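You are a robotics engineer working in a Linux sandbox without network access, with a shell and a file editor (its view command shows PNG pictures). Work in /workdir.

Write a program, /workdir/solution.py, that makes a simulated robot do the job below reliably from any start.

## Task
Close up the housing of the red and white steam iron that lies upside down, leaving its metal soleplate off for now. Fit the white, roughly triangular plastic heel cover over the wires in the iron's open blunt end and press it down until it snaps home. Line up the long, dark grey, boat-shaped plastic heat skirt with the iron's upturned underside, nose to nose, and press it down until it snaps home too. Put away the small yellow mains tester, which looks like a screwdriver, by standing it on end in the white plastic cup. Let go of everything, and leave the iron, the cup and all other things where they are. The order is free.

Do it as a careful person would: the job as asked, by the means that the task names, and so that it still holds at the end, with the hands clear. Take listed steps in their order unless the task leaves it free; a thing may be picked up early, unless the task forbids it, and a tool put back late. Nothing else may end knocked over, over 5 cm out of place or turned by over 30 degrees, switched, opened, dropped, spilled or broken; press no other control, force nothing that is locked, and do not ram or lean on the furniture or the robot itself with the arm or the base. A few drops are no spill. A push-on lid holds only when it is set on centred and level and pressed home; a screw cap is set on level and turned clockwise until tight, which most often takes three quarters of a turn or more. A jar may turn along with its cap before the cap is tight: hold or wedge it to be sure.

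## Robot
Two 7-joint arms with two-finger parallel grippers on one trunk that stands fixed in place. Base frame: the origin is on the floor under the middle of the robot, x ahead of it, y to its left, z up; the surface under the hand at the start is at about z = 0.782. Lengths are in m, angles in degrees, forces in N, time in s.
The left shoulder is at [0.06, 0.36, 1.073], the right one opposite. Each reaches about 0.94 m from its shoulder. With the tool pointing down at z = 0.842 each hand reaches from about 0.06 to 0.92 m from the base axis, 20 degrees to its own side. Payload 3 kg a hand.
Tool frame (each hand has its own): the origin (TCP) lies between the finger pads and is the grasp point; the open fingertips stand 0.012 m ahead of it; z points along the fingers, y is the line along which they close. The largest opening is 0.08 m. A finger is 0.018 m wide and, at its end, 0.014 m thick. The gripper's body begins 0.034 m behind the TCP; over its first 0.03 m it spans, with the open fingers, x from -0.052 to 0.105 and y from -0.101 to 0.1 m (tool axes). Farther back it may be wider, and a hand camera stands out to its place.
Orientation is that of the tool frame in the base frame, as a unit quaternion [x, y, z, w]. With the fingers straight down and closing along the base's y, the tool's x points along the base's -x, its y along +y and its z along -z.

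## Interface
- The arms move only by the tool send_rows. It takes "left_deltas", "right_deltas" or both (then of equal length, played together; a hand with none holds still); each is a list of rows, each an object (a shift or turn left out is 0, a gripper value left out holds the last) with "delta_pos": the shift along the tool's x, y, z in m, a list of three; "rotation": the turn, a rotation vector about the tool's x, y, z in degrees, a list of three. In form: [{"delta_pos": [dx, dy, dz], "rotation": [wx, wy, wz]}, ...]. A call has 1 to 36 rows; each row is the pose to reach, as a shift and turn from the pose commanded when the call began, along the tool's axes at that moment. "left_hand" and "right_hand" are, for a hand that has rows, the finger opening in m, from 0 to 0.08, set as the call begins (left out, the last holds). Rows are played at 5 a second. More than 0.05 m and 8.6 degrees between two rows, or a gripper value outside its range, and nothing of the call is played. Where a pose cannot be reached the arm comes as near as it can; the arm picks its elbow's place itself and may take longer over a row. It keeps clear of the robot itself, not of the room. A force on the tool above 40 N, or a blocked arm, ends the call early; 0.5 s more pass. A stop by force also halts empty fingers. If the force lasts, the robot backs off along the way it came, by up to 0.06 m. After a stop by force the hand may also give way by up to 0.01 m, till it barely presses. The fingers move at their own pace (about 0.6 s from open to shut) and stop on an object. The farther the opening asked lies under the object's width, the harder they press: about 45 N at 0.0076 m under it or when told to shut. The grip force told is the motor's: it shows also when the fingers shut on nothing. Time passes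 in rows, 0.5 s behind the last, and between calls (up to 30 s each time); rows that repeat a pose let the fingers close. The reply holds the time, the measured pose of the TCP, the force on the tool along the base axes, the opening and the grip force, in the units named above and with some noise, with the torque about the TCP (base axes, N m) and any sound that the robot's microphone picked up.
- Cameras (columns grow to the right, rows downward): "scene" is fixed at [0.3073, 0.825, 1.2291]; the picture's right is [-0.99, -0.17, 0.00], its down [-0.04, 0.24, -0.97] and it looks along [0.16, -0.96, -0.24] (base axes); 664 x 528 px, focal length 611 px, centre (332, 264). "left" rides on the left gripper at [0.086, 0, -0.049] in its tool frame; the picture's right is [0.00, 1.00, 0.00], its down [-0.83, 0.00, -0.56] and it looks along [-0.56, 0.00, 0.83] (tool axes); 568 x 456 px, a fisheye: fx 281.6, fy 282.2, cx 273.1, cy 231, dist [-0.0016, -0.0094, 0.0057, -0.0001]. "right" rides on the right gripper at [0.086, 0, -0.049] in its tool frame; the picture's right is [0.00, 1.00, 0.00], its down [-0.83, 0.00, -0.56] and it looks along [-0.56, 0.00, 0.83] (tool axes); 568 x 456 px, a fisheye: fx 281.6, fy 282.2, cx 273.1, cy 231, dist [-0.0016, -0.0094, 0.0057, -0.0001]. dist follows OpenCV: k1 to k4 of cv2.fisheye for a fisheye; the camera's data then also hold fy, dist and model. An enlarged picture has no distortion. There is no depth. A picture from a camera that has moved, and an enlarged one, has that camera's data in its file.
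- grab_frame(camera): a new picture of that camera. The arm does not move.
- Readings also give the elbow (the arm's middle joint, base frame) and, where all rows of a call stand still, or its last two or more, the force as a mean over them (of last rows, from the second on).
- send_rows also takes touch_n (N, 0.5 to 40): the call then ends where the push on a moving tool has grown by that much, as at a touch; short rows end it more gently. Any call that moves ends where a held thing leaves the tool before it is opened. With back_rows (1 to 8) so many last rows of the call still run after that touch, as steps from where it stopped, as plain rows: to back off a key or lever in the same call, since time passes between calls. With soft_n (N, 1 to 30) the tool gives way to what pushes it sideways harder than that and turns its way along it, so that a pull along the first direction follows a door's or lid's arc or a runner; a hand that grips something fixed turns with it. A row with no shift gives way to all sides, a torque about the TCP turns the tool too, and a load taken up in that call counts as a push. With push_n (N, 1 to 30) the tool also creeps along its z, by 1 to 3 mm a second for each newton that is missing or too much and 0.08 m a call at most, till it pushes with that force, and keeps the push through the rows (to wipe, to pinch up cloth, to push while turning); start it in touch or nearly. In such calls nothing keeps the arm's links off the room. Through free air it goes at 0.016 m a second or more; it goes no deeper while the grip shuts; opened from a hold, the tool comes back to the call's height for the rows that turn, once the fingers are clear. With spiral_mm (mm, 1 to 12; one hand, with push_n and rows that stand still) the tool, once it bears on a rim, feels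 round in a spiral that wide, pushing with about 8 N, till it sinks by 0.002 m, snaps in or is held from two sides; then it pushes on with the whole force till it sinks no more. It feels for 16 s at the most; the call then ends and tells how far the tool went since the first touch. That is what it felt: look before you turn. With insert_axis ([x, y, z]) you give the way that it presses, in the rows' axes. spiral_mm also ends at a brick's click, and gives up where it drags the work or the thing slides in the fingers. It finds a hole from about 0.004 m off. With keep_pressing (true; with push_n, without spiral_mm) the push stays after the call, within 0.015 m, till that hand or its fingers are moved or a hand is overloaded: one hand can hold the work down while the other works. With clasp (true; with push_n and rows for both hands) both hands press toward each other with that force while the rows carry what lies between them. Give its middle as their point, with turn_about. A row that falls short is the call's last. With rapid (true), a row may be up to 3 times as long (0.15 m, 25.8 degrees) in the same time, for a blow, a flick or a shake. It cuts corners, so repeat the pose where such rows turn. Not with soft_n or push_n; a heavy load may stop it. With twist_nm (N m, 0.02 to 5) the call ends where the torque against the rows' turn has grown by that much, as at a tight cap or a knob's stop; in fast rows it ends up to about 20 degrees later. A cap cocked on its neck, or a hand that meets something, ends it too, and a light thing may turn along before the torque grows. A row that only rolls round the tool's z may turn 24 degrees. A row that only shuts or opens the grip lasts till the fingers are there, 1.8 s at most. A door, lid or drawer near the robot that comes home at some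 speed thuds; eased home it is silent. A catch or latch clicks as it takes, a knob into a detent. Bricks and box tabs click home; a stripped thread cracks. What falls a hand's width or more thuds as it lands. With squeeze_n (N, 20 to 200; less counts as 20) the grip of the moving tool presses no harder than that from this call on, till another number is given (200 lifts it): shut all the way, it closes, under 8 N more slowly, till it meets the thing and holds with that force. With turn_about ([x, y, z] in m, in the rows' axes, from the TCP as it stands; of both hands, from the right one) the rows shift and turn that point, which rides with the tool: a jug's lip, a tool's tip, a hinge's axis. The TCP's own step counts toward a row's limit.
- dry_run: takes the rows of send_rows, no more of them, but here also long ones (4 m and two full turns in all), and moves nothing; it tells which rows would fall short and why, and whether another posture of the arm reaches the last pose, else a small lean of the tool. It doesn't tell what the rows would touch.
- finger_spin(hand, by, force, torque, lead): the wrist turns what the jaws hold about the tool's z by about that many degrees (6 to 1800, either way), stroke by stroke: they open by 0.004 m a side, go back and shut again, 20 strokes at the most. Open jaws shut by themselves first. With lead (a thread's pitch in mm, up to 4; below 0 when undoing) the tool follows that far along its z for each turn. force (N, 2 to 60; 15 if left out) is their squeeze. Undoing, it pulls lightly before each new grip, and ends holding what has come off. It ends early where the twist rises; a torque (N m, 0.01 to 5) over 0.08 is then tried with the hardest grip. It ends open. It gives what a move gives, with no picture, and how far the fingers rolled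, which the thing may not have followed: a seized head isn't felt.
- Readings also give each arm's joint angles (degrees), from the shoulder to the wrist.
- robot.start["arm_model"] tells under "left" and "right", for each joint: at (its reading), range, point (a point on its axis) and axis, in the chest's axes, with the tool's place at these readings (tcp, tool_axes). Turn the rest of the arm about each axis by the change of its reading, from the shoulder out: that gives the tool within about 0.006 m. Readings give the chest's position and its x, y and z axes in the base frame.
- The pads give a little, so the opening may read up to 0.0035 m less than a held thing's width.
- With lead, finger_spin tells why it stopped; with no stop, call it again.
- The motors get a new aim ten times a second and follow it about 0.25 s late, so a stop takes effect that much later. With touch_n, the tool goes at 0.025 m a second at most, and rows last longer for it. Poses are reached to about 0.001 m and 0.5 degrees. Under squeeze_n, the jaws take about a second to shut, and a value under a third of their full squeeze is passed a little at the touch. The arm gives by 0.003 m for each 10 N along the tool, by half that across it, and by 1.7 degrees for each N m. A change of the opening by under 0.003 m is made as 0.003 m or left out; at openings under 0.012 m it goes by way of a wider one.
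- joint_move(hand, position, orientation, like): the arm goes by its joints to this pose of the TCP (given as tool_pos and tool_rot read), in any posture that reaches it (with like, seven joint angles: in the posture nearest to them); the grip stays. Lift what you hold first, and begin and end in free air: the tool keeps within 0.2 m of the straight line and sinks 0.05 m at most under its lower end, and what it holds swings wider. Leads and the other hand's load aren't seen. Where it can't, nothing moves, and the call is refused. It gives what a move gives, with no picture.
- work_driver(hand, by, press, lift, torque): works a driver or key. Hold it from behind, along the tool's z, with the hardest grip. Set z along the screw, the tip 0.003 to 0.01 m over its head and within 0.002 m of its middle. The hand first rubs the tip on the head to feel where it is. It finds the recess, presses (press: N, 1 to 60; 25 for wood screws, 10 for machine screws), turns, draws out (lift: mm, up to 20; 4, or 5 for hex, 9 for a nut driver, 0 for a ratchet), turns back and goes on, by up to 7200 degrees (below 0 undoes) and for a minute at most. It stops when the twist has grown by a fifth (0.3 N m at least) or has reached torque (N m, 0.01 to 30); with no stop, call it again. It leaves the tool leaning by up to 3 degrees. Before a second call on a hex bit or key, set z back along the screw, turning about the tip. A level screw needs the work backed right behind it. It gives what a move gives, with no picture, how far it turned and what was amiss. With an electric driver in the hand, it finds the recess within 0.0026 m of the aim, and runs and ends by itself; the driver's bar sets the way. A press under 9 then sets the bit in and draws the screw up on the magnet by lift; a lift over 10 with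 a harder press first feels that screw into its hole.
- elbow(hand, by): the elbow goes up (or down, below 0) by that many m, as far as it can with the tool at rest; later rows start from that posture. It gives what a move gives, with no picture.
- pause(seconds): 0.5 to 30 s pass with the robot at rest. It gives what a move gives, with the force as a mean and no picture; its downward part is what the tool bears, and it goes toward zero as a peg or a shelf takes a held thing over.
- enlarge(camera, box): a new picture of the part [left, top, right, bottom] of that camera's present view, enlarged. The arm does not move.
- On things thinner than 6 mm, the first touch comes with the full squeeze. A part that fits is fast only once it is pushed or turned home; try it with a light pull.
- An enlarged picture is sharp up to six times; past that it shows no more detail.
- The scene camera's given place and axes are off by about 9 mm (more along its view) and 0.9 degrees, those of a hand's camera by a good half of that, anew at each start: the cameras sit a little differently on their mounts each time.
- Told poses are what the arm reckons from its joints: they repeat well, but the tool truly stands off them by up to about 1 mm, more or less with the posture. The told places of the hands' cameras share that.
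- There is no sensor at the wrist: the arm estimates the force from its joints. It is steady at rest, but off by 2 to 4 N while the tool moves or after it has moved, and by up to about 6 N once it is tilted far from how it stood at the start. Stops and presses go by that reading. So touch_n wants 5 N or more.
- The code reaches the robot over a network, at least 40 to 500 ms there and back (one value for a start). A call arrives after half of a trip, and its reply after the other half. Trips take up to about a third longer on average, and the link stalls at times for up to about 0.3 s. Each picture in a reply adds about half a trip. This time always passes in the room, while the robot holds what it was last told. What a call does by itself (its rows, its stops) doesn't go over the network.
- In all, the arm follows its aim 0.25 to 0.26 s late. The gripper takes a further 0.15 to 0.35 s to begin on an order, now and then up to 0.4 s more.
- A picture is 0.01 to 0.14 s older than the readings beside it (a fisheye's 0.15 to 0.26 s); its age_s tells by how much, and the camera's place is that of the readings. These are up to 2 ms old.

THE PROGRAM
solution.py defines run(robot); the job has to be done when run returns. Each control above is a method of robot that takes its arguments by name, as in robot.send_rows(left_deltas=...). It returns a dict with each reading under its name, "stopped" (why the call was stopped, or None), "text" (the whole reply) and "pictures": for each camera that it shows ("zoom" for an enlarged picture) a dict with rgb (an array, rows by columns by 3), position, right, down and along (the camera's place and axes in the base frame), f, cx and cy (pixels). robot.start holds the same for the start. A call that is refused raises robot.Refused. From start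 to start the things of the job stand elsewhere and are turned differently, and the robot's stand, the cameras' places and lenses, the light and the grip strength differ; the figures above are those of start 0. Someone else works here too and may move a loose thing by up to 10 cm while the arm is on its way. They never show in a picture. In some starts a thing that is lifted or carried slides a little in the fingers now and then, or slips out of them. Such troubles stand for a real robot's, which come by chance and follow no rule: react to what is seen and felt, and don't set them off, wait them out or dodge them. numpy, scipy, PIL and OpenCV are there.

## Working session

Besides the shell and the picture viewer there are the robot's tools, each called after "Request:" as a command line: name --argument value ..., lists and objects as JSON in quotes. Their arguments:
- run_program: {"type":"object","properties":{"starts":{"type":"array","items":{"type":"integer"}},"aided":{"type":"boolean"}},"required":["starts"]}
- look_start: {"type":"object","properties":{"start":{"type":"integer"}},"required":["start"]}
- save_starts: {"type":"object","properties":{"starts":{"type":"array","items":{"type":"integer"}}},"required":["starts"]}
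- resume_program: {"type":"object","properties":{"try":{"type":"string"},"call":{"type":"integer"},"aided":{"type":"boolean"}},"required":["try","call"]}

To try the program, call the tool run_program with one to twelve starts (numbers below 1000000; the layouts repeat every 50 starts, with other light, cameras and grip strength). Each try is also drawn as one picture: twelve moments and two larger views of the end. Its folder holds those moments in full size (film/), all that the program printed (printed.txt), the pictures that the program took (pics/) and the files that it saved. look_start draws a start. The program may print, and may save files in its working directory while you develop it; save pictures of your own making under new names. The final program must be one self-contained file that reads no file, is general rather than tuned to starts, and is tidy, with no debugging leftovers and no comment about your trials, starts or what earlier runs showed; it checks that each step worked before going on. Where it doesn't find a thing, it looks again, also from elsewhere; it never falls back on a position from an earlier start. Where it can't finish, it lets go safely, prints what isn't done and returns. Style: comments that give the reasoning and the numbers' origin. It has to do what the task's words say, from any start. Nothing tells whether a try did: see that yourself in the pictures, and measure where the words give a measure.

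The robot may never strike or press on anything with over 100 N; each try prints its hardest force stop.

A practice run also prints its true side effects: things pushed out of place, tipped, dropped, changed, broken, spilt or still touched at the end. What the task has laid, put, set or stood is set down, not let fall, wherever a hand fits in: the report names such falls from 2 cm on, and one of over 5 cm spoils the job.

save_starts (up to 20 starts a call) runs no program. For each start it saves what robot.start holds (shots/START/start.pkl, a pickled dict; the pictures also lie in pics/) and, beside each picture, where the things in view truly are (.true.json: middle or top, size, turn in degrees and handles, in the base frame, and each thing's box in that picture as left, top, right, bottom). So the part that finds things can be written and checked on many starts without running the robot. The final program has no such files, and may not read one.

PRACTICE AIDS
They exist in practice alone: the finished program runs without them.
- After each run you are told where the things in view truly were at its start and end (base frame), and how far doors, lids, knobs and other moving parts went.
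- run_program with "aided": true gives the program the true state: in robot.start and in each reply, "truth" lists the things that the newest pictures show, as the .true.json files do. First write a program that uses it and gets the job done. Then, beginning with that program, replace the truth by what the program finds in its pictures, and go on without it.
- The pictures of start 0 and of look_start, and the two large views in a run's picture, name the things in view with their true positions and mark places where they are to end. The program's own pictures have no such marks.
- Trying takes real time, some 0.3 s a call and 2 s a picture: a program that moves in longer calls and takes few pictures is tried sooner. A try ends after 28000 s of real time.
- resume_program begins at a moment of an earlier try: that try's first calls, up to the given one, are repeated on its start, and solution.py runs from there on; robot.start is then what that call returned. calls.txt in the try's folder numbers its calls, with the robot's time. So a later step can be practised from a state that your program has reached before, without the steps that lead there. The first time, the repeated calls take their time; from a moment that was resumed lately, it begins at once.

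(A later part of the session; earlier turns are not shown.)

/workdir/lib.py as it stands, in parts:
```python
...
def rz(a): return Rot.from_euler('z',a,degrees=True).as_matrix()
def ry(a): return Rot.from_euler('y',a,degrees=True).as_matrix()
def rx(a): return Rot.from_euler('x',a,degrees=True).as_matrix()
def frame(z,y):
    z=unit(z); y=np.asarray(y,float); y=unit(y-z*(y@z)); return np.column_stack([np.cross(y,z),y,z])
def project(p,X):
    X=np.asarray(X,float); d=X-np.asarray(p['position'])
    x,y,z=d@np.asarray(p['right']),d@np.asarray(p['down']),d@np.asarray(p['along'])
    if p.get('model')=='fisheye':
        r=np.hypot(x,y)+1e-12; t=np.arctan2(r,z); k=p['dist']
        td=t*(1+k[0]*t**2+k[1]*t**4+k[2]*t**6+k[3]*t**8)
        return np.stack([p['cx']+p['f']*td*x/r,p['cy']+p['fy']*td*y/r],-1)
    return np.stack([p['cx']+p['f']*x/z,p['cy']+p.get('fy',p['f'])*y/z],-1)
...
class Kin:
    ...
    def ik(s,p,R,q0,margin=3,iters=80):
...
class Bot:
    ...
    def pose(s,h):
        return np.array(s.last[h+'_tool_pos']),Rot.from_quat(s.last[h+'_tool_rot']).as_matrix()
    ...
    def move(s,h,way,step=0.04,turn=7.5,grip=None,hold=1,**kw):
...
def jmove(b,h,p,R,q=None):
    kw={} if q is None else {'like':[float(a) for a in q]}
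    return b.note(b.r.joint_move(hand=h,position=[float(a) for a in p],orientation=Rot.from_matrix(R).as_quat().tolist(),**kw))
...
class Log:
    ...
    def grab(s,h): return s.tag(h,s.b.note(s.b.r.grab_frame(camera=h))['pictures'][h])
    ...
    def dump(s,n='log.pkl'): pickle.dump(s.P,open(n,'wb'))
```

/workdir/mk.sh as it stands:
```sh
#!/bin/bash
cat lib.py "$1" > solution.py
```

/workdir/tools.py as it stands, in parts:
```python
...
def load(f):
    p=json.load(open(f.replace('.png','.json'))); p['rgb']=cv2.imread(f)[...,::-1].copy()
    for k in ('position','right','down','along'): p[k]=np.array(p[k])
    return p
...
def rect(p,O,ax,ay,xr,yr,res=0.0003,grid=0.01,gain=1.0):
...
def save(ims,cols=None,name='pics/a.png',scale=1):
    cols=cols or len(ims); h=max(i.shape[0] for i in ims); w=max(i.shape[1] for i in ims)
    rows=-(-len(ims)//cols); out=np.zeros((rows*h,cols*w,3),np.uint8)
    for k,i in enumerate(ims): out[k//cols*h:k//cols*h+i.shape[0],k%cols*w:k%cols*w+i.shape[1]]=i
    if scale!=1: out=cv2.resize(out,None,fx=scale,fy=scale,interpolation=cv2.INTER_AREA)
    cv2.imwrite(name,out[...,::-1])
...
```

View /workdir/pics/a.png

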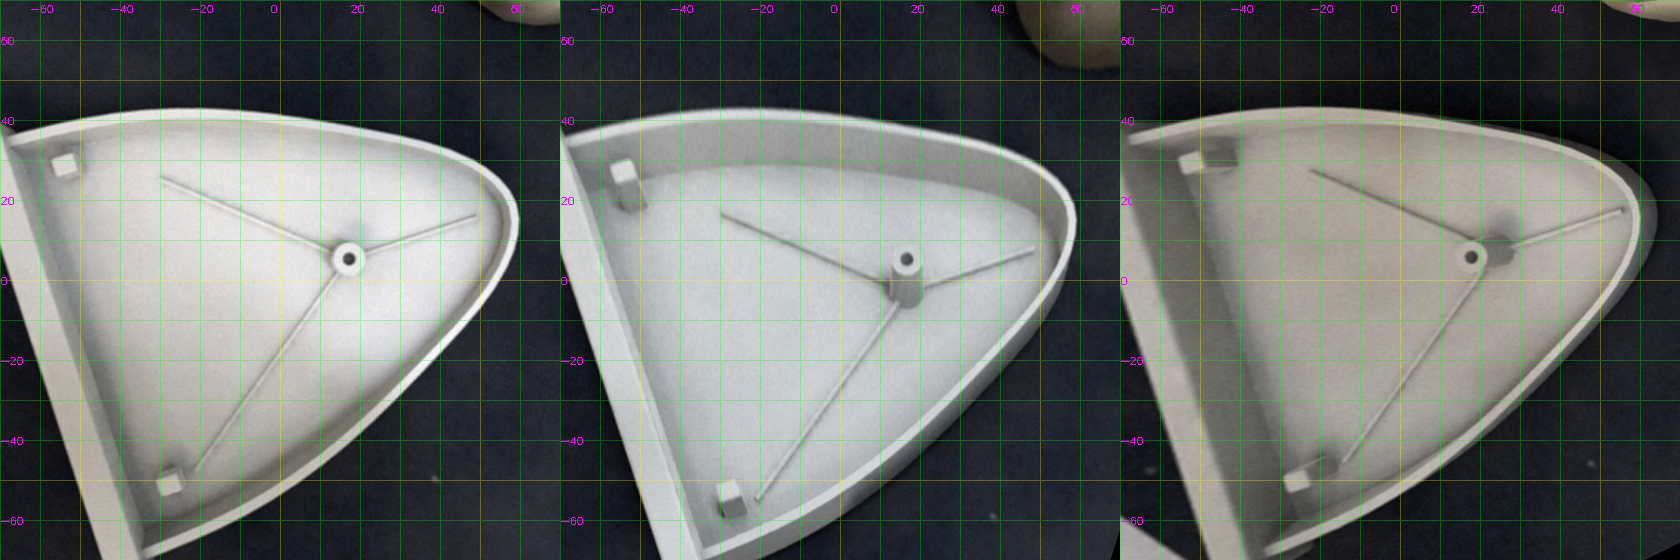

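```bash
cd /workdir
cat > m2.py <<'E'
from tools import *
import pickle
Z,F,Z6=pickle.load(open('m1.pkl','rb'))
S=np.array([0.882,-0.034,0.928]); ex,ey,ez=rz(57).T
save([rect(Z6[4],S+0.004*ez,ex,ey,(-0.135,0.135),(-0.07,0.07),0.0003,gain=1.4),rect(Z[4],S+0.004*ez,ex,ey,(-0.135,0.09),(-0.07,0.07),0.0003,gain=1.4),
rect(Z6[0],S-0.122*ex,-ey,ez,(-0.07,0.07),(-0.02,0.04),0.00016,gain=1.6),rect(Z[6],S,-ex,ez,(-0.0,0.135),(-0.02,0.04),0.00016,gain=1.8)],2)
E
python3 m2.py
```

```text
(no output)
```

View /workdir/pics/a.png

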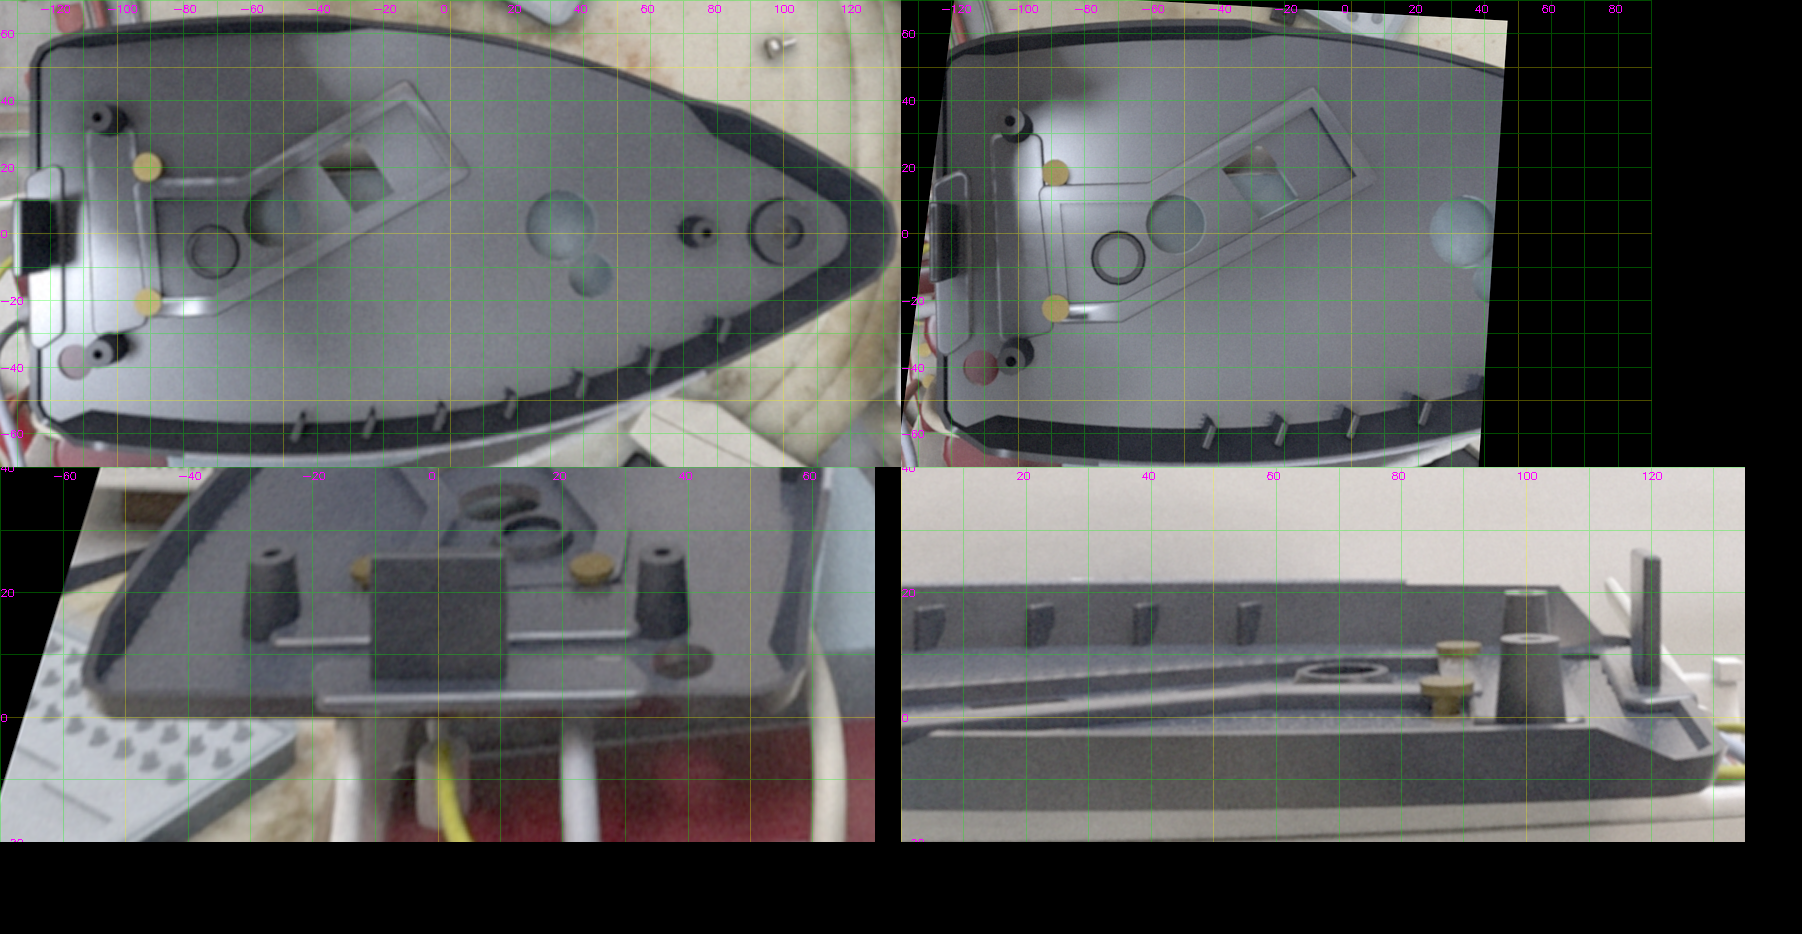

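```bash
cd /workdir; cat >> lib.py <<'E'
def lean_frame(u,lean,sign=1):
    "closing axis along sign*u (horizontal); fingers lean away from the robot by lean deg"
    out=np.array([u[1],-u[0],0]); a=np.radians(lean)
    return frame(out*np.sin(a)+np.array([0,0,-np.cos(a)]),sign*np.asarray(u))
def show(b,h,rep,tag=''):
    t=rep['text']; extra=[l for l in t.split('\n') if not l.startswith(('left_','right_','chest','time','pictures'))]
    print(tag,'t',rep['time'],b.pose(h)[0],'F',rep[h+'_wrist_force'],'w',rep[h+'_width'],'q',[round(a) for a in rep[h+'_joint angles']],rep['stopped'],extra,list(rep['pictures']))
def truth(rep,*names):
    for t in rep.get('truth') or []:
        if any(n in t['name'] for n in names): print('   ',t['name'],t['centre'],t.get('yaw',''),t.get('tilt',''),t.get('foot_top_z',''),t.get('now',''))
E
cat > e2.py <<'E'
def run(robot):
    b=Bot(robot); off=np.array([0.05,0,0]); H=np.array([0.901,-0.066,0.867])+off; Rh=rz(66); L=Log(b)
    S=np.array([0.882,-0.034,0.928])+off; Rs=rz(57)
    h='right'; up=np.array([0,0,1.])
    b.move('left',[([0.5,0.45,1.15],None)])
    lean=35
    R=lean_frame(Rs[:,0],lean); g=S+Rs@[-0.121,0.005,0.0235]
    show(b,h,b.move(h,[(g-0.07*R[:,2],R)],grip=0.02),'above')
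    show(b,h,b.move(h,[(g,R)],step=0.01,touch_n=8),'at')
    show(b,h,b.move(h,[(g,R)],grip=0.0,hold=5),'grip')
    rep=b.move(h,[(g+0.03*up,R)],step=0.005); show(b,h,rep,'lift'); truth(rep,'housing','skirt')
    rep=b.move(h,[(g+0.03*up+0.05*Rh[:,0]+0.06*Rh[:,1],R)],step=0.01); show(b,h,rep,'aside')
    pic=L.grab(h); truth(b.last,'housing','skirt')
    rep=robot.enlarge(camera='scene',box=[30,270,230,430]); truth(rep,'housing','skirt')
    L.dump()
E
./mk.sh e2.py; python3 - <<'E'
from solution import *
st=pickle.load(open('shots/4/start.pkl','rb')); k=Kin(st,'right')
for lean in (20,30,35,40,50):
  for sign in (1,-1):
    Rh=rz(66); R=lean_frame(Rh[:,0],lean,sign); out=[]
    for x in (-0.145,-0.105,-0.06,-0.03):
        q,e=k.ik(np.array([0.951,-0.066,0.867])+Rh@[x,0.007,0.08],R,k.at if sign>0 else k.at-[0,0,0,0,0,0,150]); out.append(f'{q.round().astype(int)} {e:.3f}')
    print(lean,sign,*out)
E
```

```text
20 1 [ 14  58  -1  52 -14  55  44] 0.000 [ 20  69 -13  34  -1  63  41] 0.009 [ 22  69 -13  32  -1  63  43] 0.037 [ 24  70 -13  31  -1  63  45] 0.057
20 -1 [  12   58    2   52  -17   55 -135] 0.000 [  20   69  -13   33   -1   63 -139] 0.009 [  22   70  -13   31   -1   63 -137] 0.037 [  24   70  -13   31   -1   63 -135] 0.057
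30 1 [ 16  52  -4  65 -23  41  53] 0.000 [ 18  61  -3  49 -22  48  52] 0.000 [ 26  70 -21  36  -2  54  47] 0.016 [ 27  71 -21  34  -2  55  49] 0.037
30 -1 [  14   52   -1   65  -26   42 -126] 0.000 [  16   61    0   49  -25   49 -127] 0.000 [  26   71  -20   34   -2   55 -133] 0.017 [  27   72  -20   33   -2   55 -131] 0.037
35 1 [ 18  51  -7  69 -28  35  58] 0.000 [ 19  58  -6  56 -27  42  58] 0.000 [ 27  74 -26  31  -1  52  50] 0.008 [ 30  71 -26  37  -1  49  51] 0.027
35 -1 [  15   51   -3   69  -32   36 -120] 0.000 [  17   58   -2   55  -31   43 -121] 0.000 [  28   71  -26   36   -2   50 -130] 0.007 [  29   72  -24   34   -2   51 -129] 0.028
40 1 [ 20  50 -10  72 -34  31  65] 0.000 [ 21  57  -8  60 -32  37  64] 0.000 [ 22  71  -6  34 -29  49  59] 0.000 [ 33  72 -32  40   0  44  53] 0.019
40 -1 [  17   50   -6   72  -39   32 -113] 0.000 [  18   57   -4   60  -37   38 -114] 0.000 [  20   71   -2   33  -33   49 -120] 0.000 [  31   73  -30   36   -2   46 -126] 0.020
50 1 [ 25  50 -18  75 -48  24  82] 0.000 [ 25  56 -15  65 -45  29  79] 0.000 [ 25  65 -12  48 -40  37  74] 0.000 [ 31  82 -41  23  -1  46  60] 0.009
50 -1 [ 21  50 -12  75 -55  26 -95] 0.000 [ 22  55 -10  65 -51  31 -99] 0.000 [  22   65   -7   48  -46   39 -105] 0.000 [  28   85  -41   16   -1   49 -120] 0.007
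```

```bash
cd /workdir; python3 - <<'E'
s=open('e2.py').read()
s=s.replace("R=lean_frame(Rs[:,0],lean); g=S+Rs@[-0.121,0.005,0.0235]","R=lean_frame(Rs[:,0],lean,-1); g=S+Rs@[-0.121,0.005,0.0235]\n    k=Kin(robot.start,h); q,e=k.ik(g-0.12*R[:,2],R,k.at-[0,0,0,0,0,0,150]); show(b,h,jmove(b,h,g-0.12*R[:,2],R,q),'jm')")
open('e2.py','w').write(s)
E
./mk.sh e2.py
```

```text
(no output)
```

Request:
run_program --starts '[7]' --aided true

```text
start 7: the program ran to its end; ended at 19 s after 9 calls; force stops 0; side effects: iron skirt is still touched; picture: runs/008_start7/film.png
truly, at the start (base frame, m): steam iron housing middle [0.951, -0.066, 0.867], turned 66.0 degrees; yellow mains tester middle [0.536, -0.13, 0.788], turned -90.0 degrees; plastic cup middle [0.392, -0.096, 0.83], turned 134.0 degrees; iron heel cover middle [0.591, 0.099, 0.789], turned -56.0 degrees; red steam seal middle [0.783, 0.062, 0.809], turned -90.0 degrees; bit case lid middle [0.829, 0.1, 0.819], turned to -0.0 degrees (shut 0.0, open 165.0); screwdriver bit case middle [0.826, 0.108, 0.81], turned -63.0 degrees; iron heat skirt middle [0.932, -0.034, 0.941], turned 57.0 degrees; large fibre router front antenna middle [0.864, 0.371, 0.838], turned to 4.4 degrees (shut 4.0, open 95.0); large fibre router middle [0.935, 0.296, 0.831], turned -40.0 degrees; iron soleplate middle [0.763, -0.135, 0.815], turned 147.0 degrees
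truly, at the end (base frame, m): steam iron housing middle [0.951, -0.066, 0.867], turned 66.0 degrees; yellow mains tester middle [0.536, -0.13, 0.788], turned -90.0 degrees; plastic cup middle [0.392, -0.096, 0.83], turned 134.0 degrees; skirt's neutral contact middle [0.832, -0.03, 0.964], slid to -0.0 (shut 0.0, open 0.002); skirt's live contact middle [0.865, -0.052, 0.964], slid to -0.0 (shut 0.0, open 0.002); housing's neutral stud middle [0.898, -0.12, 0.925], slid to -0.0 (shut 0.0, open 0.002); iron heat skirt middle [0.898, 0.034, 0.972], turned 57.0 degrees; housing's live stud middle [0.934, -0.136, 0.925], slid to -0.0 (shut 0.0, open 0.002); brass terminal screw middle [0.839, -0.16, 0.823], turned to 360.0 degrees (shut 0.0, open 1080.0); iron soleplate middle [0.763, -0.135, 0.815], turned 147.0 degrees; braided iron cord middle [0.947, -0.044, 0.825]; steel terminal screw middle [0.817, -0.193, 0.823], turned to 0.0 degrees (shut 0.0, open 1080.0); red steam seal middle [0.783, 0.062, 0.809], turned -90.0 degrees; bit case lid middle [0.829, 0.1, 0.819], turned to -0.0 degrees (shut 0.0, open 165.0); screwdriver bit case middle [0.826, 0.108, 0.81], turned -63.0 degrees; long red screwdriver middle [0.833, -0.239, 0.816], turned -87.0 degrees
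truly, parts that move: bit case lid turns from 0 (shut) to 165 (open) degrees: -0 at the start, -0 to -0 on the way, -0 at the end; large fibre router front antenna turns from 4 (shut) to 95 (open) degrees: 4.4 at the start, 4.4 to 4.4 on the way, 4.4 at the end; large fibre router back antenna turns from 18 (shut) to 95 (open) degrees: 17.7 at the start, 17.7 to 17.7 on the way, 17.7 at the end; pliers handle turns from 0 (shut) to 32 (open) degrees: 0 at the start, 0 to 0 on the way, 0 at the end; skirt's neutral contact slides from 0 (shut) to 2 (open) mm: -0 at the start, -0 to -0 on the way, -0 at the end; skirt's live contact slides from 0 (shut) to 2 (open) mm: -0 at the start, -0 to -0 on the way, -0 at the end; housing's neutral stud slides from 0 (shut) to 2 (open) mm: -0 at the start, -0 to -0 on the way, -0 at the end; housing's live stud slides from 0 (shut) to 2 (open) mm: -0 at the start, -0 to -0 on the way, -0 at the end
jm t 6.2 [ 0.8042 -0.0952  1.0499] F [1.1, 2.4, 0.5] w 0.0799 q [17, 37, 10, 75, -44, 56, -101] None [] []
above t 7.6 [ 0.8276 -0.111   1.0087] F [2.4, 1.8, -0.3] w 0.0202 q [16, 43, 9, 71, -45, 53, -101] None ["right joints allow a turn about the tool's z of: [250.0, -110.0]"] []
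at t 11.3 [ 0.8629 -0.1328  0.9515] F [1.6, 1.7, -0.6] w 0.0202 q [15, 52, 8, 63, -45, 50, -103] None ["right joints allow a turn about the tool's z of: [250.0, -110.0]"] []
grip t 13.2 [ 0.8617 -0.1324  0.9509] F [1.5, 1.8, 0.0] w 0.0029 q [15, 52, 8, 64, -45, 50, -102] None ["right joints allow a turn about the tool's z of: [250.0, -110.0]"] []
lift t 15.5 [ 0.8613 -0.1331  0.9825] F [1.2, 3.2, -0.4] w 0.0029 q [15, 50, 8, 64, -44, 52, -104] None ["right joints allow a turn about the tool's z of: [250.0, -110.0]"] []
    steam iron housing [0.951, -0.066, 0.867] 66.0 0 [0.806, 0.928] 
    iron heat skirt [0.932, -0.037, 0.972] 57.0 0 [0.959, 0.986] 
aside t 18.0 [ 0.8275 -0.0627  0.982 ] F [0.7, 2.2, -0.3] w 0.0029 q [21, 49, 9, 64, -45, 56, -99] None ["right joints allow a turn about the tool's z of: [230.0, -110.0]"] []
    steam iron housing [0.951, -0.066, 0.867] 66.0 0 [0.806, 0.928] 
    skirt's neutral contact [0.832, -0.03, 0.965]    -0.0
    skirt's live contact [0.865, -0.052, 0.964]    -0.0
    housing's neutral stud [0.898, -0.12, 0.925]    -0.0
    iron heat skirt [0.898, 0.034, 0.972] 57.0 1 [0.958, 0.986] 
    housing's live stud [0.934, -0.136, 0.925]    -0.0
    steam iron housing [0.951, -0.066, 0.867] 66.0 0 [0.806, 0.928] 
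    skirt's neutral contact [0.832, -0.03, 0.964]    -0.0
    skirt's live contact [0.865, -0.052, 0.964]    -0.0
    housing's neutral stud [0.898, -0.12, 0.925]    -0.0
    iron heat skirt [0.898, 0.034, 0.972] 57.0 1 [0.958, 0.986] 
    housing's live stud [0.934, -0.136, 0.925]    -0.0
```

```bash
cd /workdir; cat runs/008_start7/calls.txt | tr '\n' ';'
sed -i "s/('left_','right_','chest','time','pictures')/('left_','right_','chest','time','pictures','right joints','left joints')/" lib.py
cat > e3.py <<'E'
def run(robot):
    b=Bot(robot); off=np.array([0.05,0,0]); H=np.array([0.901,-0.066,0.867])+off; Rh=rz(66); L=Log(b)
    S=H+Rh@[0.019,0.0065,0.061]; Rs=Rh
    h='right'; up=np.array([0,0,1.])
    R=lean_frame(Rs[:,0],35,-1); g=S+Rs@[-0.121,0.005,0.0235]
    show(b,h,b.move(h,[(g+0.02*up,R)],step=0.01,turn=3),'over')
    show(b,h,b.move(h,[(g+0.01*up,R)],step=0.01,turn=3),'over')
    pic=L.grab(h); truth(b.last,'housing','heat skirt')
    rep=b.move(h,[(g-0.008*up,R)],step=0.002,touch_n=6); show(b,h,rep,'down'); truth(rep,'housing','skirt')
    p,R=b.pose(h)
    rep=b.move(h,[(p,R)],grip=0.015,hold=4); show(b,h,rep,'open'); truth(rep,'housing','skirt')
    b.move(h,[(p+0.04*up,R)],step=0.01)
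    pic=L.grab(h); truth(b.last,'housing','skirt')
    R=lean_frame(Rs[:,0],45,-1); t=S+Rs@[-0.065,0.02,0.02]
    show(b,h,b.move(h,[(t+0.03*up,R)],grip=0.0),'overpress')
    for f in (8,15,25,33):
        p,_=b.pose(h)
        rep=b.move(h,[(np.r_[t[:2],p[2]-0.04],R)],step=0.002,touch_n=f); show(b,h,rep,'press'); truth(rep,'iron housing','heat skirt')
        p,_=b.pose(h); b.move(h,[(p+0.01*up,R)],step=0.005)
    b.move(h,[(t+0.05*up,R)])
    rep=robot.enlarge(camera='scene',box=[430,270,630,430]); truth(rep,'housing','skirt')
    L.dump()
E
./mk.sh e3.py
```

```text
1 2.8 s send_rows;2 6.2 s joint_move;3 7.6 s send_rows;4 11.3 s send_rows;5 13.2 s send_rows;6 15.5 s send_rows;7 18.0 s send_rows;8 18.2 s grab_frame;9 18.6 s enlarge;
```

Request:
resume_program --try "runs/008_start7" --call 6 --aided true

```text
start 7: the program ran to its end; ended at 52 s after 18 calls; force stops 0; side effects: none; picture: runs/009_start7/film.png
truly, at the start (base frame, m): steam iron housing middle [0.951, -0.066, 0.867], turned 66.0 degrees; yellow mains tester middle [0.536, -0.13, 0.788], turned -90.0 degrees; plastic cup middle [0.392, -0.096, 0.83], turned 134.0 degrees; iron heel cover middle [0.591, 0.099, 0.789], turned -56.0 degrees; red steam seal middle [0.783, 0.062, 0.809], turned -90.0 degrees; bit case lid middle [0.829, 0.1, 0.819], turned to -0.0 degrees (shut 0.0, open 165.0); screwdriver bit case middle [0.826, 0.108, 0.81], turned -63.0 degrees; iron heat skirt middle [0.932, -0.034, 0.941], turned 57.0 degrees; large fibre router front antenna middle [0.864, 0.371, 0.838], turned to 4.4 degrees (shut 4.0, open 95.0); large fibre router middle [0.935, 0.296, 0.831], turned -40.0 degrees; iron soleplate middle [0.763, -0.135, 0.815], turned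 147.0 degrees
truly, at the end (base frame, m): steam iron housing middle [0.952, -0.067, 0.867], turned 66.0 degrees; yellow mains tester middle [0.536, -0.13, 0.788], turned -90.0 degrees; plastic cup middle [0.392, -0.096, 0.83], turned 134.0 degrees; skirt's neutral contact middle [0.899, -0.121, 0.933], slid to -0.0 (shut 0.0, open 0.002); skirt's live contact middle [0.936, -0.137, 0.933], slid to -0.0 (shut 0.0, open 0.002); iron heat skirt middle [0.954, -0.047, 0.941], turned 66.0 degrees; braided iron cord middle [0.947, -0.044, 0.825]; brass terminal screw middle [0.839, -0.16, 0.823], turned to 360.0 degrees (shut 0.0, open 1080.0); steel terminal screw middle [0.817, -0.193, 0.823], turned to 0.0 degrees (shut 0.0, open 1080.0); ceramic bead middle [1.006, -0.164, 0.808], turned -43.0 degrees; long red screwdriver middle [0.833, -0.239, 0.816], turned -87.0 degrees; ceramic bead middle [1.006, -0.184, 0.808], turned -78.0 degrees; iron soleplate middle [0.763, -0.135, 0.815], turned 147.0 degrees; black cord clamp middle [0.85, 0.033, 0.808], turned -49.0 degrees; wrapped wire coil middle [1.108, -0.141, 0.868], turned -90.0 degrees; green screwdriver middle [0.901, -0.275, 0.821], turned -80.0 degrees
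truly, parts that move: bit case lid turns from 0 (shut) to 165 (open) degrees: -0 at the start, -0 to -0 on the way, -0 at the end; large fibre router front antenna turns from 4 (shut) to 95 (open) degrees: 4.4 at the start, 4.4 to 4.4 on the way, 4.4 at the end; large fibre router back antenna turns from 18 (shut) to 95 (open) degrees: 17.7 at the start, 17.7 to 17.7 on the way, 17.7 at the end; pliers handle turns from 0 (shut) to 32 (open) degrees: 0 at the start, 0 to 0 on the way, 0 at the end; old switch rocker turns from -9 (shut) to 9 (open) degrees: -9 at the start, -9 to -9 on the way, -9 at the end; skirt's neutral contact slides from 0 (shut) to 2 (open) mm: -0 at the start, -0 to -0 on the way, -0 at the end; skirt's live contact slides from 0 (shut) to 2 (open) mm: -0 at the start, -0 to -0 on the way, -0 at the end; steel terminal screw turns from 0 (shut) to 1080 (open) degrees: 0 at the start, 0 to 0 on the way, 0 at the end
64, 5, 44, -49, 48, -110] None [] []
press t 31.9 [ 0.9082 -0.0966  0.9506] F [2.3, 2.8, 3.4] w 0.0 q [19, 65, 4, 45, -50, 46, -108] stopped in row 19 (right hand): the force on the tool changed by as much as was asked; the commanded pose now lies on the row's line, as far along as the tool got ["stopped in row 19 (right hand): the force on the tool changed by as much as was asked; the commanded pose now lies on the row's line, as far along as the tool got"] []
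    steam iron housing [0.952, -0.067, 0.867] 66.0 0 [0.806, 0.928] 
    iron heat skirt [0.953, -0.047, 0.942] 66.0 0 [0.929, 0.955] 
press t 36.6 [ 0.9085 -0.0967  0.9504] F [1.6, 2.6, 2.9] w 0.0 q [19, 64, 3, 46, -50, 44, -107] stopped in row 12 (right hand): the force on the tool changed by as much as was asked; the commanded pose now lies on the row's line, as far along as the tool got ["stopped in row 12 (right hand): the force on the tool changed by as much as was asked; the commanded pose now lies on the row's line, as far along as the tool got"] []
    steam iron housing [0.952, -0.067, 0.867] 66.0 0 [0.806, 0.928] 
    iron heat skirt [0.954, -0.047, 0.942] 66.0 0 [0.929, 0.955] 
press t 42.2 [ 0.9084 -0.0964  0.9493] F [-0.2, 1.5, 3.9] w 0.0 q [20, 65, 3, 45, -49, 45, -107] stopped in row 16 (right hand): the force on the tool changed by as much as was asked; the commanded pose now lies on the row's line, as far along as the tool got ['heard: snap', "stopped in row 16 (right hand): the force on the tool changed by as much as was asked; the commanded pose now lies on the row's line, as far along as the tool got"] []
    steam iron housing [0.952, -0.067, 0.867] 66.0 0 [0.806, 0.928] 
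    iron heat skirt [0.954, -0.047, 0.941] 66.0 0 [0.928, 0.954] 
press t 48.1 [ 0.908  -0.0964  0.949 ] F [4.0, 2.9, 4.8] w 0.0 q [20, 64, 3, 46, -50, 44, -106] stopped in row 19 (right hand): the force on the tool changed by as much as was asked; the commanded pose now lies on the row's line, as far along as the tool got ["stopped in row 19 (right hand): the force on the tool changed by as much as was asked; the commanded pose now lies on the row's line, as far along as the tool got"] []
    steam iron housing [0.952, -0.067, 0.867] 66.0 0 [0.806, 0.928] 
    iron heat skirt [0.953, -0.047, 0.941] 66.0 0 [0.928, 0.954] 
    steam iron housing [0.952, -0.067, 0.867] 66.0 0 [0.806, 0.928] 
    skirt's live contact [0.936, -0.137, 0.933]    -0.0
    iron heat skirt [0.954, -0.047, 0.941] 66.0 0 [0.928, 0.954]
```

```bash
cd /workdir; sed -i "s/'right joints','left joints')/'right joints','left joints','stopped in')/; s/\],rep\['stopped'\],extra,list(rep\['pictures'\]))/],(rep['stopped'] or '')[:75],extra)/" lib.py; head -30 runs/009_start7/printed.txt | cut -c1-170; ls runs/009_start7/pics/*.png; python3 - <<'E'
from tools import *
fs=sorted(glob.glob('runs/009_start7/pics/*.png'))
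save([cv2.imread(f)[...,::-1] for f in fs[-3:]])
E
```

```text
over t 17.4 [ 0.8991 -0.1539  0.9706] F [1.5, 2.2, -1.5] w 0.0029 q [11, 57, 11, 54, -42, 48, -118] None [] []
over t 18.6 [ 0.8992 -0.1545  0.9613] F [1.7, 1.4, -1.1] w 0.0029 q [11, 58, 11, 55, -43, 47, -118] None [] []
    steam iron housing [0.951, -0.066, 0.867] 66.0 0 [0.806, 0.928] 
    iron heat skirt [0.953, -0.048, 0.951] 66.0 1 [0.937, 0.965] 
down t 21.5 [ 0.8997 -0.1543  0.9522] F [0.8, 2.6, -0.5] w 0.0029 q [11, 58, 10, 55, -43, 46, -117] stopped in row 9 (right hand): the force on the tool changed by as muc
    steam iron housing [0.952, -0.067, 0.867] 66.0 0 [0.806, 0.928] 
    skirt's neutral contact [0.898, -0.121, 0.935]    -0.0
    skirt's live contact [0.935, -0.138, 0.935]    -0.0
    iron heat skirt [0.953, -0.047, 0.943] 66.0 0 [0.929, 0.956] 
open t 23.6 [ 0.8994 -0.1549  0.9516] F [1.6, 3.1, -0.5] w 0.0148 q [11, 58, 10, 56, -43, 45, -117] None [] []
    steam iron housing [0.952, -0.067, 0.867] 66.0 0 [0.806, 0.928] 
    skirt's neutral contact [0.898, -0.121, 0.935]    -0.0
    skirt's live contact [0.935, -0.138, 0.935]    -0.0
    iron heat skirt [0.953, -0.047, 0.942] 66.0 0 [0.929, 0.955] 
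    steam iron housing [0.952, -0.067, 0.867] 66.0 0 [0.806, 0.928] 
    skirt's live contact [0.935, -0.138, 0.935]    -0.0
    iron heat skirt [0.953, -0.047, 0.942] 66.0 0 [0.929, 0.955] 
overpress t 27.4 [ 0.9091 -0.0967  0.9779] F [2.5, 1.6, 0.2] w 0.0 q [19, 64, 5, 44, -49, 48, -110] None [] []
press t 31.9 [ 0.9082 -0.0966  0.9506] F [2.3, 2.8, 3.4] w 0.0 q [19, 65, 4, 45, -50, 46, -108] stopped in row 19 (right hand): the force on the tool changed by as much a
    steam iron housing [0.952, -0.067, 0.867] 66.0 0 [0.806, 0.928] 
    iron heat skirt [0.953, -0.047, 0.942] 66.0 0 [0.929, 0.955] 
press t 36.6 [ 0.9085 -0.0967  0.9504] F [1.6, 2.6, 2.9] w 0.0 q [19, 64, 3, 46, -50, 44, -107] stopped in row 12 (right hand): the force on the tool changed by as much a
    steam iron housing [0.952, -0.067, 0.867] 66.0 0 [0.806, 0.928] 
    iron heat skirt [0.954, -0.047, 0.942] 66.0 0 [0.929, 0.955] 
press t 42.2 [ 0.9084 -0.0964  0.9493] F [-0.2, 1.5, 3.9] w 0.0 q [20, 65, 3, 45, -49, 45, -107] stopped in row 16 (right hand): the force on the tool changed by as much 
    steam iron housing [0.952, -0.067, 0.867] 66.0 0 [0.806, 0.928] 
    iron heat skirt [0.954, -0.047, 0.941] 66.0 0 [0.928, 0.954] 
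press t 48.1 [ 0.908  -0.0964  0.949 ] F [4.0, 2.9, 4.8] w 0.0 q [20, 64, 3, 46, -50, 44, -106] stopped in row 19 (right hand): the force on the tool changed by as much a
    steam iron housing [0.952, -0.067, 0.867] 66.0 0 [0.806, 0.928] 
    iron heat skirt [0.953, -0.047, 0.941] 66.0 0 [0.928, 0.954] 
runs/009_start7/pics/013_right.png
runs/009_start7/pics/018_right.png
runs/009_start7/pics/033_zoom.png
```

View /workdir/pics/a.png

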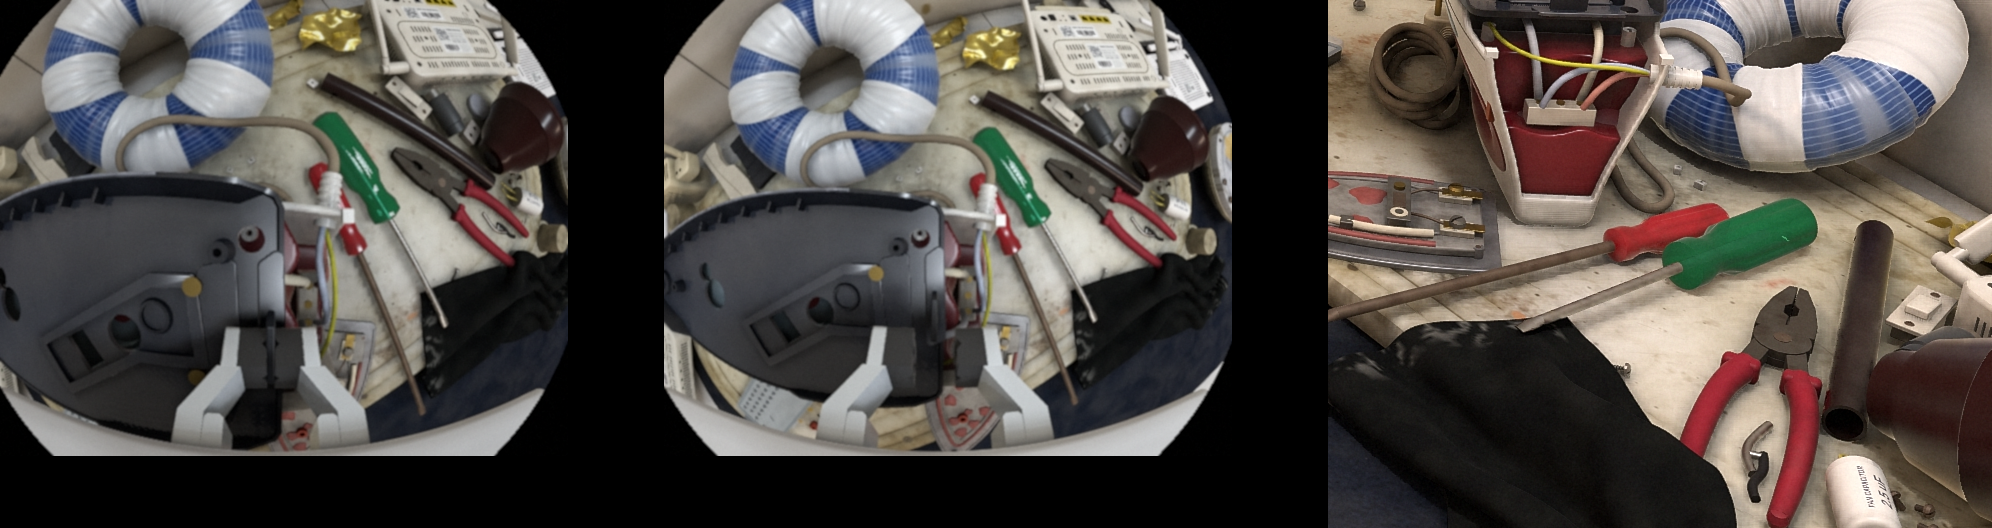

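```bash
cd /workdir
cat > s1.py <<'E'
from lib import *
st=pickle.load(open('shots/7/start.pkl','rb')); kl=Kin(st,'left'); kr=Kin(st,'right')
def cover_frame(az):  # lying hollow up, tip toward az
    z=-rz(az)[:,0]; x=np.array([0,0,1.]); return np.column_stack([x,np.cross(z,x),z])
RA=frame([-1,0,0],[0,1,0]); 
if RA[2,0]>0: RA=frame([-1,0,0],[0,-1,0])
pA=np.array([0.009,0,-0.018])
print(RA)
for C in ([0.541,0.049,0.789],[0.541,0.149,0.789],[0.591,0.099,0.789]):
  Rc=cover_frame(-38.3)
  for d in (-40,-20,0,20,40):
    o=[]
    for q7 in (-180,100):
        q0=kl.at.copy(); q0[6]=q7; q,e=kl.ik(C+Rc@pA,Rc@RA@rz(d),q0,margin=5); o.append(f'{q.round().astype(int)} {e:.3f}')
    print(C,d,*o)
for sign in (-1,1):
 RB=lean_frame([1,0,0],35,sign); pB=np.array([0,0.004,0.064])
 for beta in (40,55):
  for az in (60,90,120):
    Rc=rz(az)@ry(beta)@cover_frame(0); C=np.array([0.56,0.02,0.93])
    ql,el=kl.ik(C+Rc@pA,Rc@RA,kl.at-[0,0,0,0,0,0,90]); qr,er=kr.ik(C+Rc@pB,Rc@RB,kr.at-[0,0,0,0,0,0,150*(sign<0)])
    print(sign,beta,az,ql.round().astype(int),round(el,3),qr.round().astype(int),round(er,3),(Rc@RB)[:,2].round(2))
E
python3 s1.py
```

```text
[[-0.  0. -1.]
 [-0. -1.  0.]
 [-1.  0.  0.]]
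[0.541, 0.049, 0.789] -40 [  27   33    5  117   -6   30 -141] 0.000 [ 25  46  14  95 159 -28  53] 0.080
[0.541, 0.049, 0.789] -20 [  26   33    7  117   -7   30 -160] 0.000 [103  20 -60 126  84  14 114] 0.324
[0.541, 0.049, 0.789] 0 [  25   33    8  117   -9   30 -179] 0.000 [102  94 -83 118 102  87 114] 0.072
[0.541, 0.049, 0.789] 20 [  23   33    9  117  -10   31 -198] 0.000 [ 93  64 -65 112  72  59 114] 0.000
[0.541, 0.049, 0.789] 40 [   2   37   30  116  -32   35 -204] 0.000 [ 63  37 -29 116  31  35 114] 0.000
[0.541, 0.149, 0.789] -40 [  21   27    3  128   -3   25 -152] 0.000 [ 95  94 -80 134 112  90 114] 0.187
[0.541, 0.149, 0.789] -20 [  19   27    4  128   -5   25 -171] 0.000 [109  61 -82 128  96  57 114] 0.231
[0.541, 0.149, 0.789] 0 [  18   27    6  128   -6   25 -190] 0.000 [ 98  77 -77 122  88  71 114] 0.037
[0.541, 0.149, 0.789] 20 [   9   28   14  128  -14   26 -204] 0.000 [ 71  38 -44 125  47  36 114] 0.000
[0.541, 0.149, 0.789] 40 [ -20   37   41  125  -44   34 -204] 0.000 [ 45  29 -19 127  20  27 112] 0.000
[0.591, 0.099, 0.789] -40 [  23   35    4  113   -4   32 -149] 0.000 [ 92  94 -79 125 116  85 114] 0.215
[0.591, 0.099, 0.789] -20 [  21   35    5  113   -5   32 -168] 0.000 [ 93  94 -82 119 107  86 114] 0.133
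[0.591, 0.099, 0.789] 0 [  20   35    6  113   -7   32 -187] 0.000 [ 99  88 -85 109  97  82 114] 0.126
[0.591, 0.099, 0.789] 20 [  15   35   11  113  -12   33 -204] 0.000 [ 76  53 -53 109  57  49 114] 0.000
[0.591, 0.099, 0.789] 40 [ -13   45   41  111  -44   42 -204] 0.000 [ 48  37 -22 112  23  35 113] 0.000
-1 40 60 [   9   25   15  111   41   58 -123] 0.0 [-73 -37 111 146   0 -30 -74] 0.007 [ 0.81  0.26 -0.53]
-1 40 90 [  11   17   17  125   61   35 -114] 0.0 [ -33   34   68  143    7  -30 -157] 0.015 [ 0.57  0.63 -0.53]
-1 40 120 [  13   15   24  129   89   10 -110] 0.0 [ -46   52   79  133   23    2 -206] 0.0 [ 0.18  0.83 -0.53]
-1 55 60 [   6   30   15  108   51   68 -132] 0.0 [-70 -32  98 135 -61  -9 -32] 0.0 [ 0.73  0.12 -0.67]
-1 55 90 [   8   19   17  125   80   45 -133] 0.0 [ -24   32   72  134   55  -30 -200] 0.0 [ 0.57  0.47 -0.67]
-1 55 120 [  15   15   18  129  123   24 -147] 0.0 [ -38   34   75  133   29    0 -206] 0.0 [ 0.26  0.69 -0.67]
1 40 60 [   9   25   15  111   41   58 -123] 0.0 [107  37 -69 146   0 -30 106] 0.007 [ 0.81  0.26 -0.53]
1 40 90 [  11   17   17  125   61   35 -114] 0.0 [ 35   9   0 128 143  18 -87] 0.0 [ 0.57  0.63 -0.53]
1 40 120 [  13   15   24  129   89   10 -110] 0.0 [ 22  14   4 125  94  41 -65] 0.0 [ 0.18  0.83 -0.53]
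1 55 60 [   6   30   15  108   51   68 -132] 0.0 [-67 -32 102 141 -18 -10 109] 0.0 [ 0.73  0.12 -0.67]
1 55 90 [   8   19   17  125   80   45 -133] 0.0 [ 43  13  -3 119 139  -1 -87] 0.0 [ 0.57  0.47 -0.67]
1 55 120 [  15   15   18  129  123   24 -147] 0.0 [ 25  11   9 125  85  25 -61] 0.0 [ 0.26  0.69 -0.67]
```

```bash
cd /workdir; cat > s2.py <<'E'
exec(open('s1.py').read().split('print(RA)')[0])
RB=lean_frame([1,0,0],35,-1); pB=np.array([0,0.004,0.064])
res=[]
for C in ([0.56,0.02,0.93],[0.62,0.02,0.93]):
 C=np.array(C)
 for beta in (45,60,75):
  for az in (60,75,90,105):
   for roll in (0,20,35,50):
    for sg in (1,-1):
     if roll==0 and sg<0: continue
     Rc=rz(az)@ry(beta)@cover_frame(0)@rx(sg*roll)
     ql,el=kl.ik(C+Rc@pA,Rc@RA,np.array([15,25,5,115,30,40,-140.])); qr,er=kr.ik(C+Rc@pB,Rc@RB,np.array([15,25,5,110,0,45,-130.]))
     m=min(np.minimum(q-k.lo,k.hi-q).min() for q,k in ((ql,kl),(qr,kr)))
     res.append((m-1e4*(el+er>0.001)-0.3*max(abs(ql[2]),abs(qr[2])),C[0],beta,az,sg*roll,ql.round().astype(int),qr.round().astype(int),(Rc@RB)[:,2].round(2)))
res.sort(key=lambda r:-r[0])
for r in res[:14]: print(round(r[0]),*r[1:])
E
python3 s2.py
```

```text
59 0.56 75 60 50 [  7  35   9 106  65  84 -91] [  13   20   17  110   20   48 -136] [-0.1   0.35 -0.93]
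58 0.62 75 75 35 [   3   37   13  104   74   74 -103] [  17   25   14  102    7   44 -140] [ 0.07  0.25 -0.97]
57 0.62 75 75 50 [  4  36  11 105  75  74 -89] [  13   34   17   87   13   62 -147] [-0.19  0.31 -0.93]
56 0.62 75 75 20 [   1   38   15  104   72   73 -118] [  24   19    8  113   -8   27 -125] [ 0.31  0.17 -0.93]
54 0.62 75 90 20 [  -1   32   19  114   88   61 -123] [  18   20   14  111    0   28 -147] [ 0.26  0.25 -0.93]
52 0.56 75 75 35 [   3   29   14  117   77   72 -109] [  17   17   16  114    9   39 -139] [ 0.07  0.25 -0.97]
52 0.56 75 60 35 [   5   36   11  105   64   83 -105] [  21   14   13  118    7   35 -122] [ 0.13  0.22 -0.97]
51 0.62 75 60 35 [   4   45   11   91   61   87 -100] [  20   22   11  106    5   39 -124] [ 0.13  0.22 -0.97]
51 0.62 75 60 50 [  6  44   9  92  63  88 -86] [  13   29   15   96   17   53 -136] [-0.1   0.35 -0.93]
51 0.56 75 75 50 [  5  28  12 118  78  73 -94] [  12   25   18  102   16   56 -147] [-0.19  0.31 -0.93]
49 0.62 75 60 20 [   2   46   14   89   60   86 -114] [  31   18    2  113  -15   29 -104] [ 0.35  0.09 -0.93]
49 0.62 75 90 35 [   1   31   17  115   89   62 -109] [  14   28   17   96    7   49 -155] [ 0.    0.26 -0.97]
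48 0.62 60 60 50 [ 11  37   6  95  56  78 -82] [   4   25   23  107   33   38 -154] [ 0.02  0.55 -0.84]
47 0.62 60 60 35 [  9  38   8  95  54  77 -97] [  10   19   21  118   25   20 -144] [ 0.25  0.43 -0.87]
```

```bash
cd /workdir; tail -3 runs/009_start7/calls.txt; cat >> lib.py <<'E'
def cover_frame(az):
    z=-rz(az)[:,0]; x=np.array([0,0,1.]); return np.column_stack([x,np.cross(z,x),z])
RA=frame([-1,0,0],[0,-1,0]); pA=np.array([0.009,0,-0.018])
RB=lean_frame([1,0,0],35,-1); pB=np.array([0,0.004,0.064])
def scene_zoom(b,X,half):
    p=b.r.grab_frame(camera='scene')['pictures']['scene']; u,v=project(p,X)
    return b.r.enlarge(camera='scene',box=[int(max(0,u-half)),int(max(0,v-half*.8)),int(min(663,u+half)),int(min(527,v+half*.8))])
E
cat > e4.py <<'E'
def run(robot):
    b=Bot(robot); off=np.array([0.05,0,0]); H=np.array([0.9515,-0.0665,0.867]); Rh=rz(66); L=Log(b); up=np.array([0,0,1.])
    st=pickle.load(open('/workdir/shots/7/start.pkl','rb')) if 0 else None
    C=np.array([0.541,0.099,0.7895])+off; Rc=cover_frame(-38.3)
    b.move('right',[(b.pose('right')[0]+0.05*up,None),([0.6,-0.25,1.15],frame([0,0,-1],[0,-1,0])@rz(-30))])
    h='left'; g=C+Rc@pA; R=Rc@RA
    show(b,h,jmove(b,h,g+0.15*up,R,[20,25,6,113,-7,42,-187]),'jm')
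    show(b,h,b.move(h,[(g+0.03*up,R)],grip=0.022),'above')
    L.grab(h)
    show(b,h,b.move(h,[(g,R)],step=0.005,touch_n=6),'at')
    show(b,h,b.move(h,[(g,R)],grip=0.0,hold=5),'grip')
    rep=b.move(h,[(g+0.1*up,R)],step=0.02); show(b,h,rep,'lift'); truth(rep,'heel')
    C=np.array([0.57,0.04,0.96]); Rc=rz(75)@ry(70)@cover_frame(0)@rx(35)
    rep=b.move(h,[(C+Rc@pA,Rc@RA)]); show(b,h,rep,'present'); truth(rep,'heel')
    L.grab(h)
    h='right'; g=C+Rc@pB; R=Rc@RB
    show(b,h,b.move(h,[(g-0.08*R[:,2],R)],grip=0.04),'pre')
    L.grab(h)
    show(b,h,b.move(h,[(g,R)],step=0.01,touch_n=6),'at')
    L.grab(h);L.grab('left')
    show(b,h,b.move(h,[(g,R)],grip=0.0,hold=5),'grip')
    p,Rl=b.pose('left')
    show(b,'left',b.move('left',[(p,Rl)],grip=0.022,hold=4),'open')
    rep=b.move('left',[(p-0.12*Rl[:,2],Rl)],step=0.02); show(b,'left',rep,'back'); truth(rep,'heel')
    L.grab(h);L.grab('left')
    L.dump()
E
./mk.sh e4.py
```

```text
22 49.7 s send_rows
23 51.1 s send_rows
24 51.3 s enlarge
```

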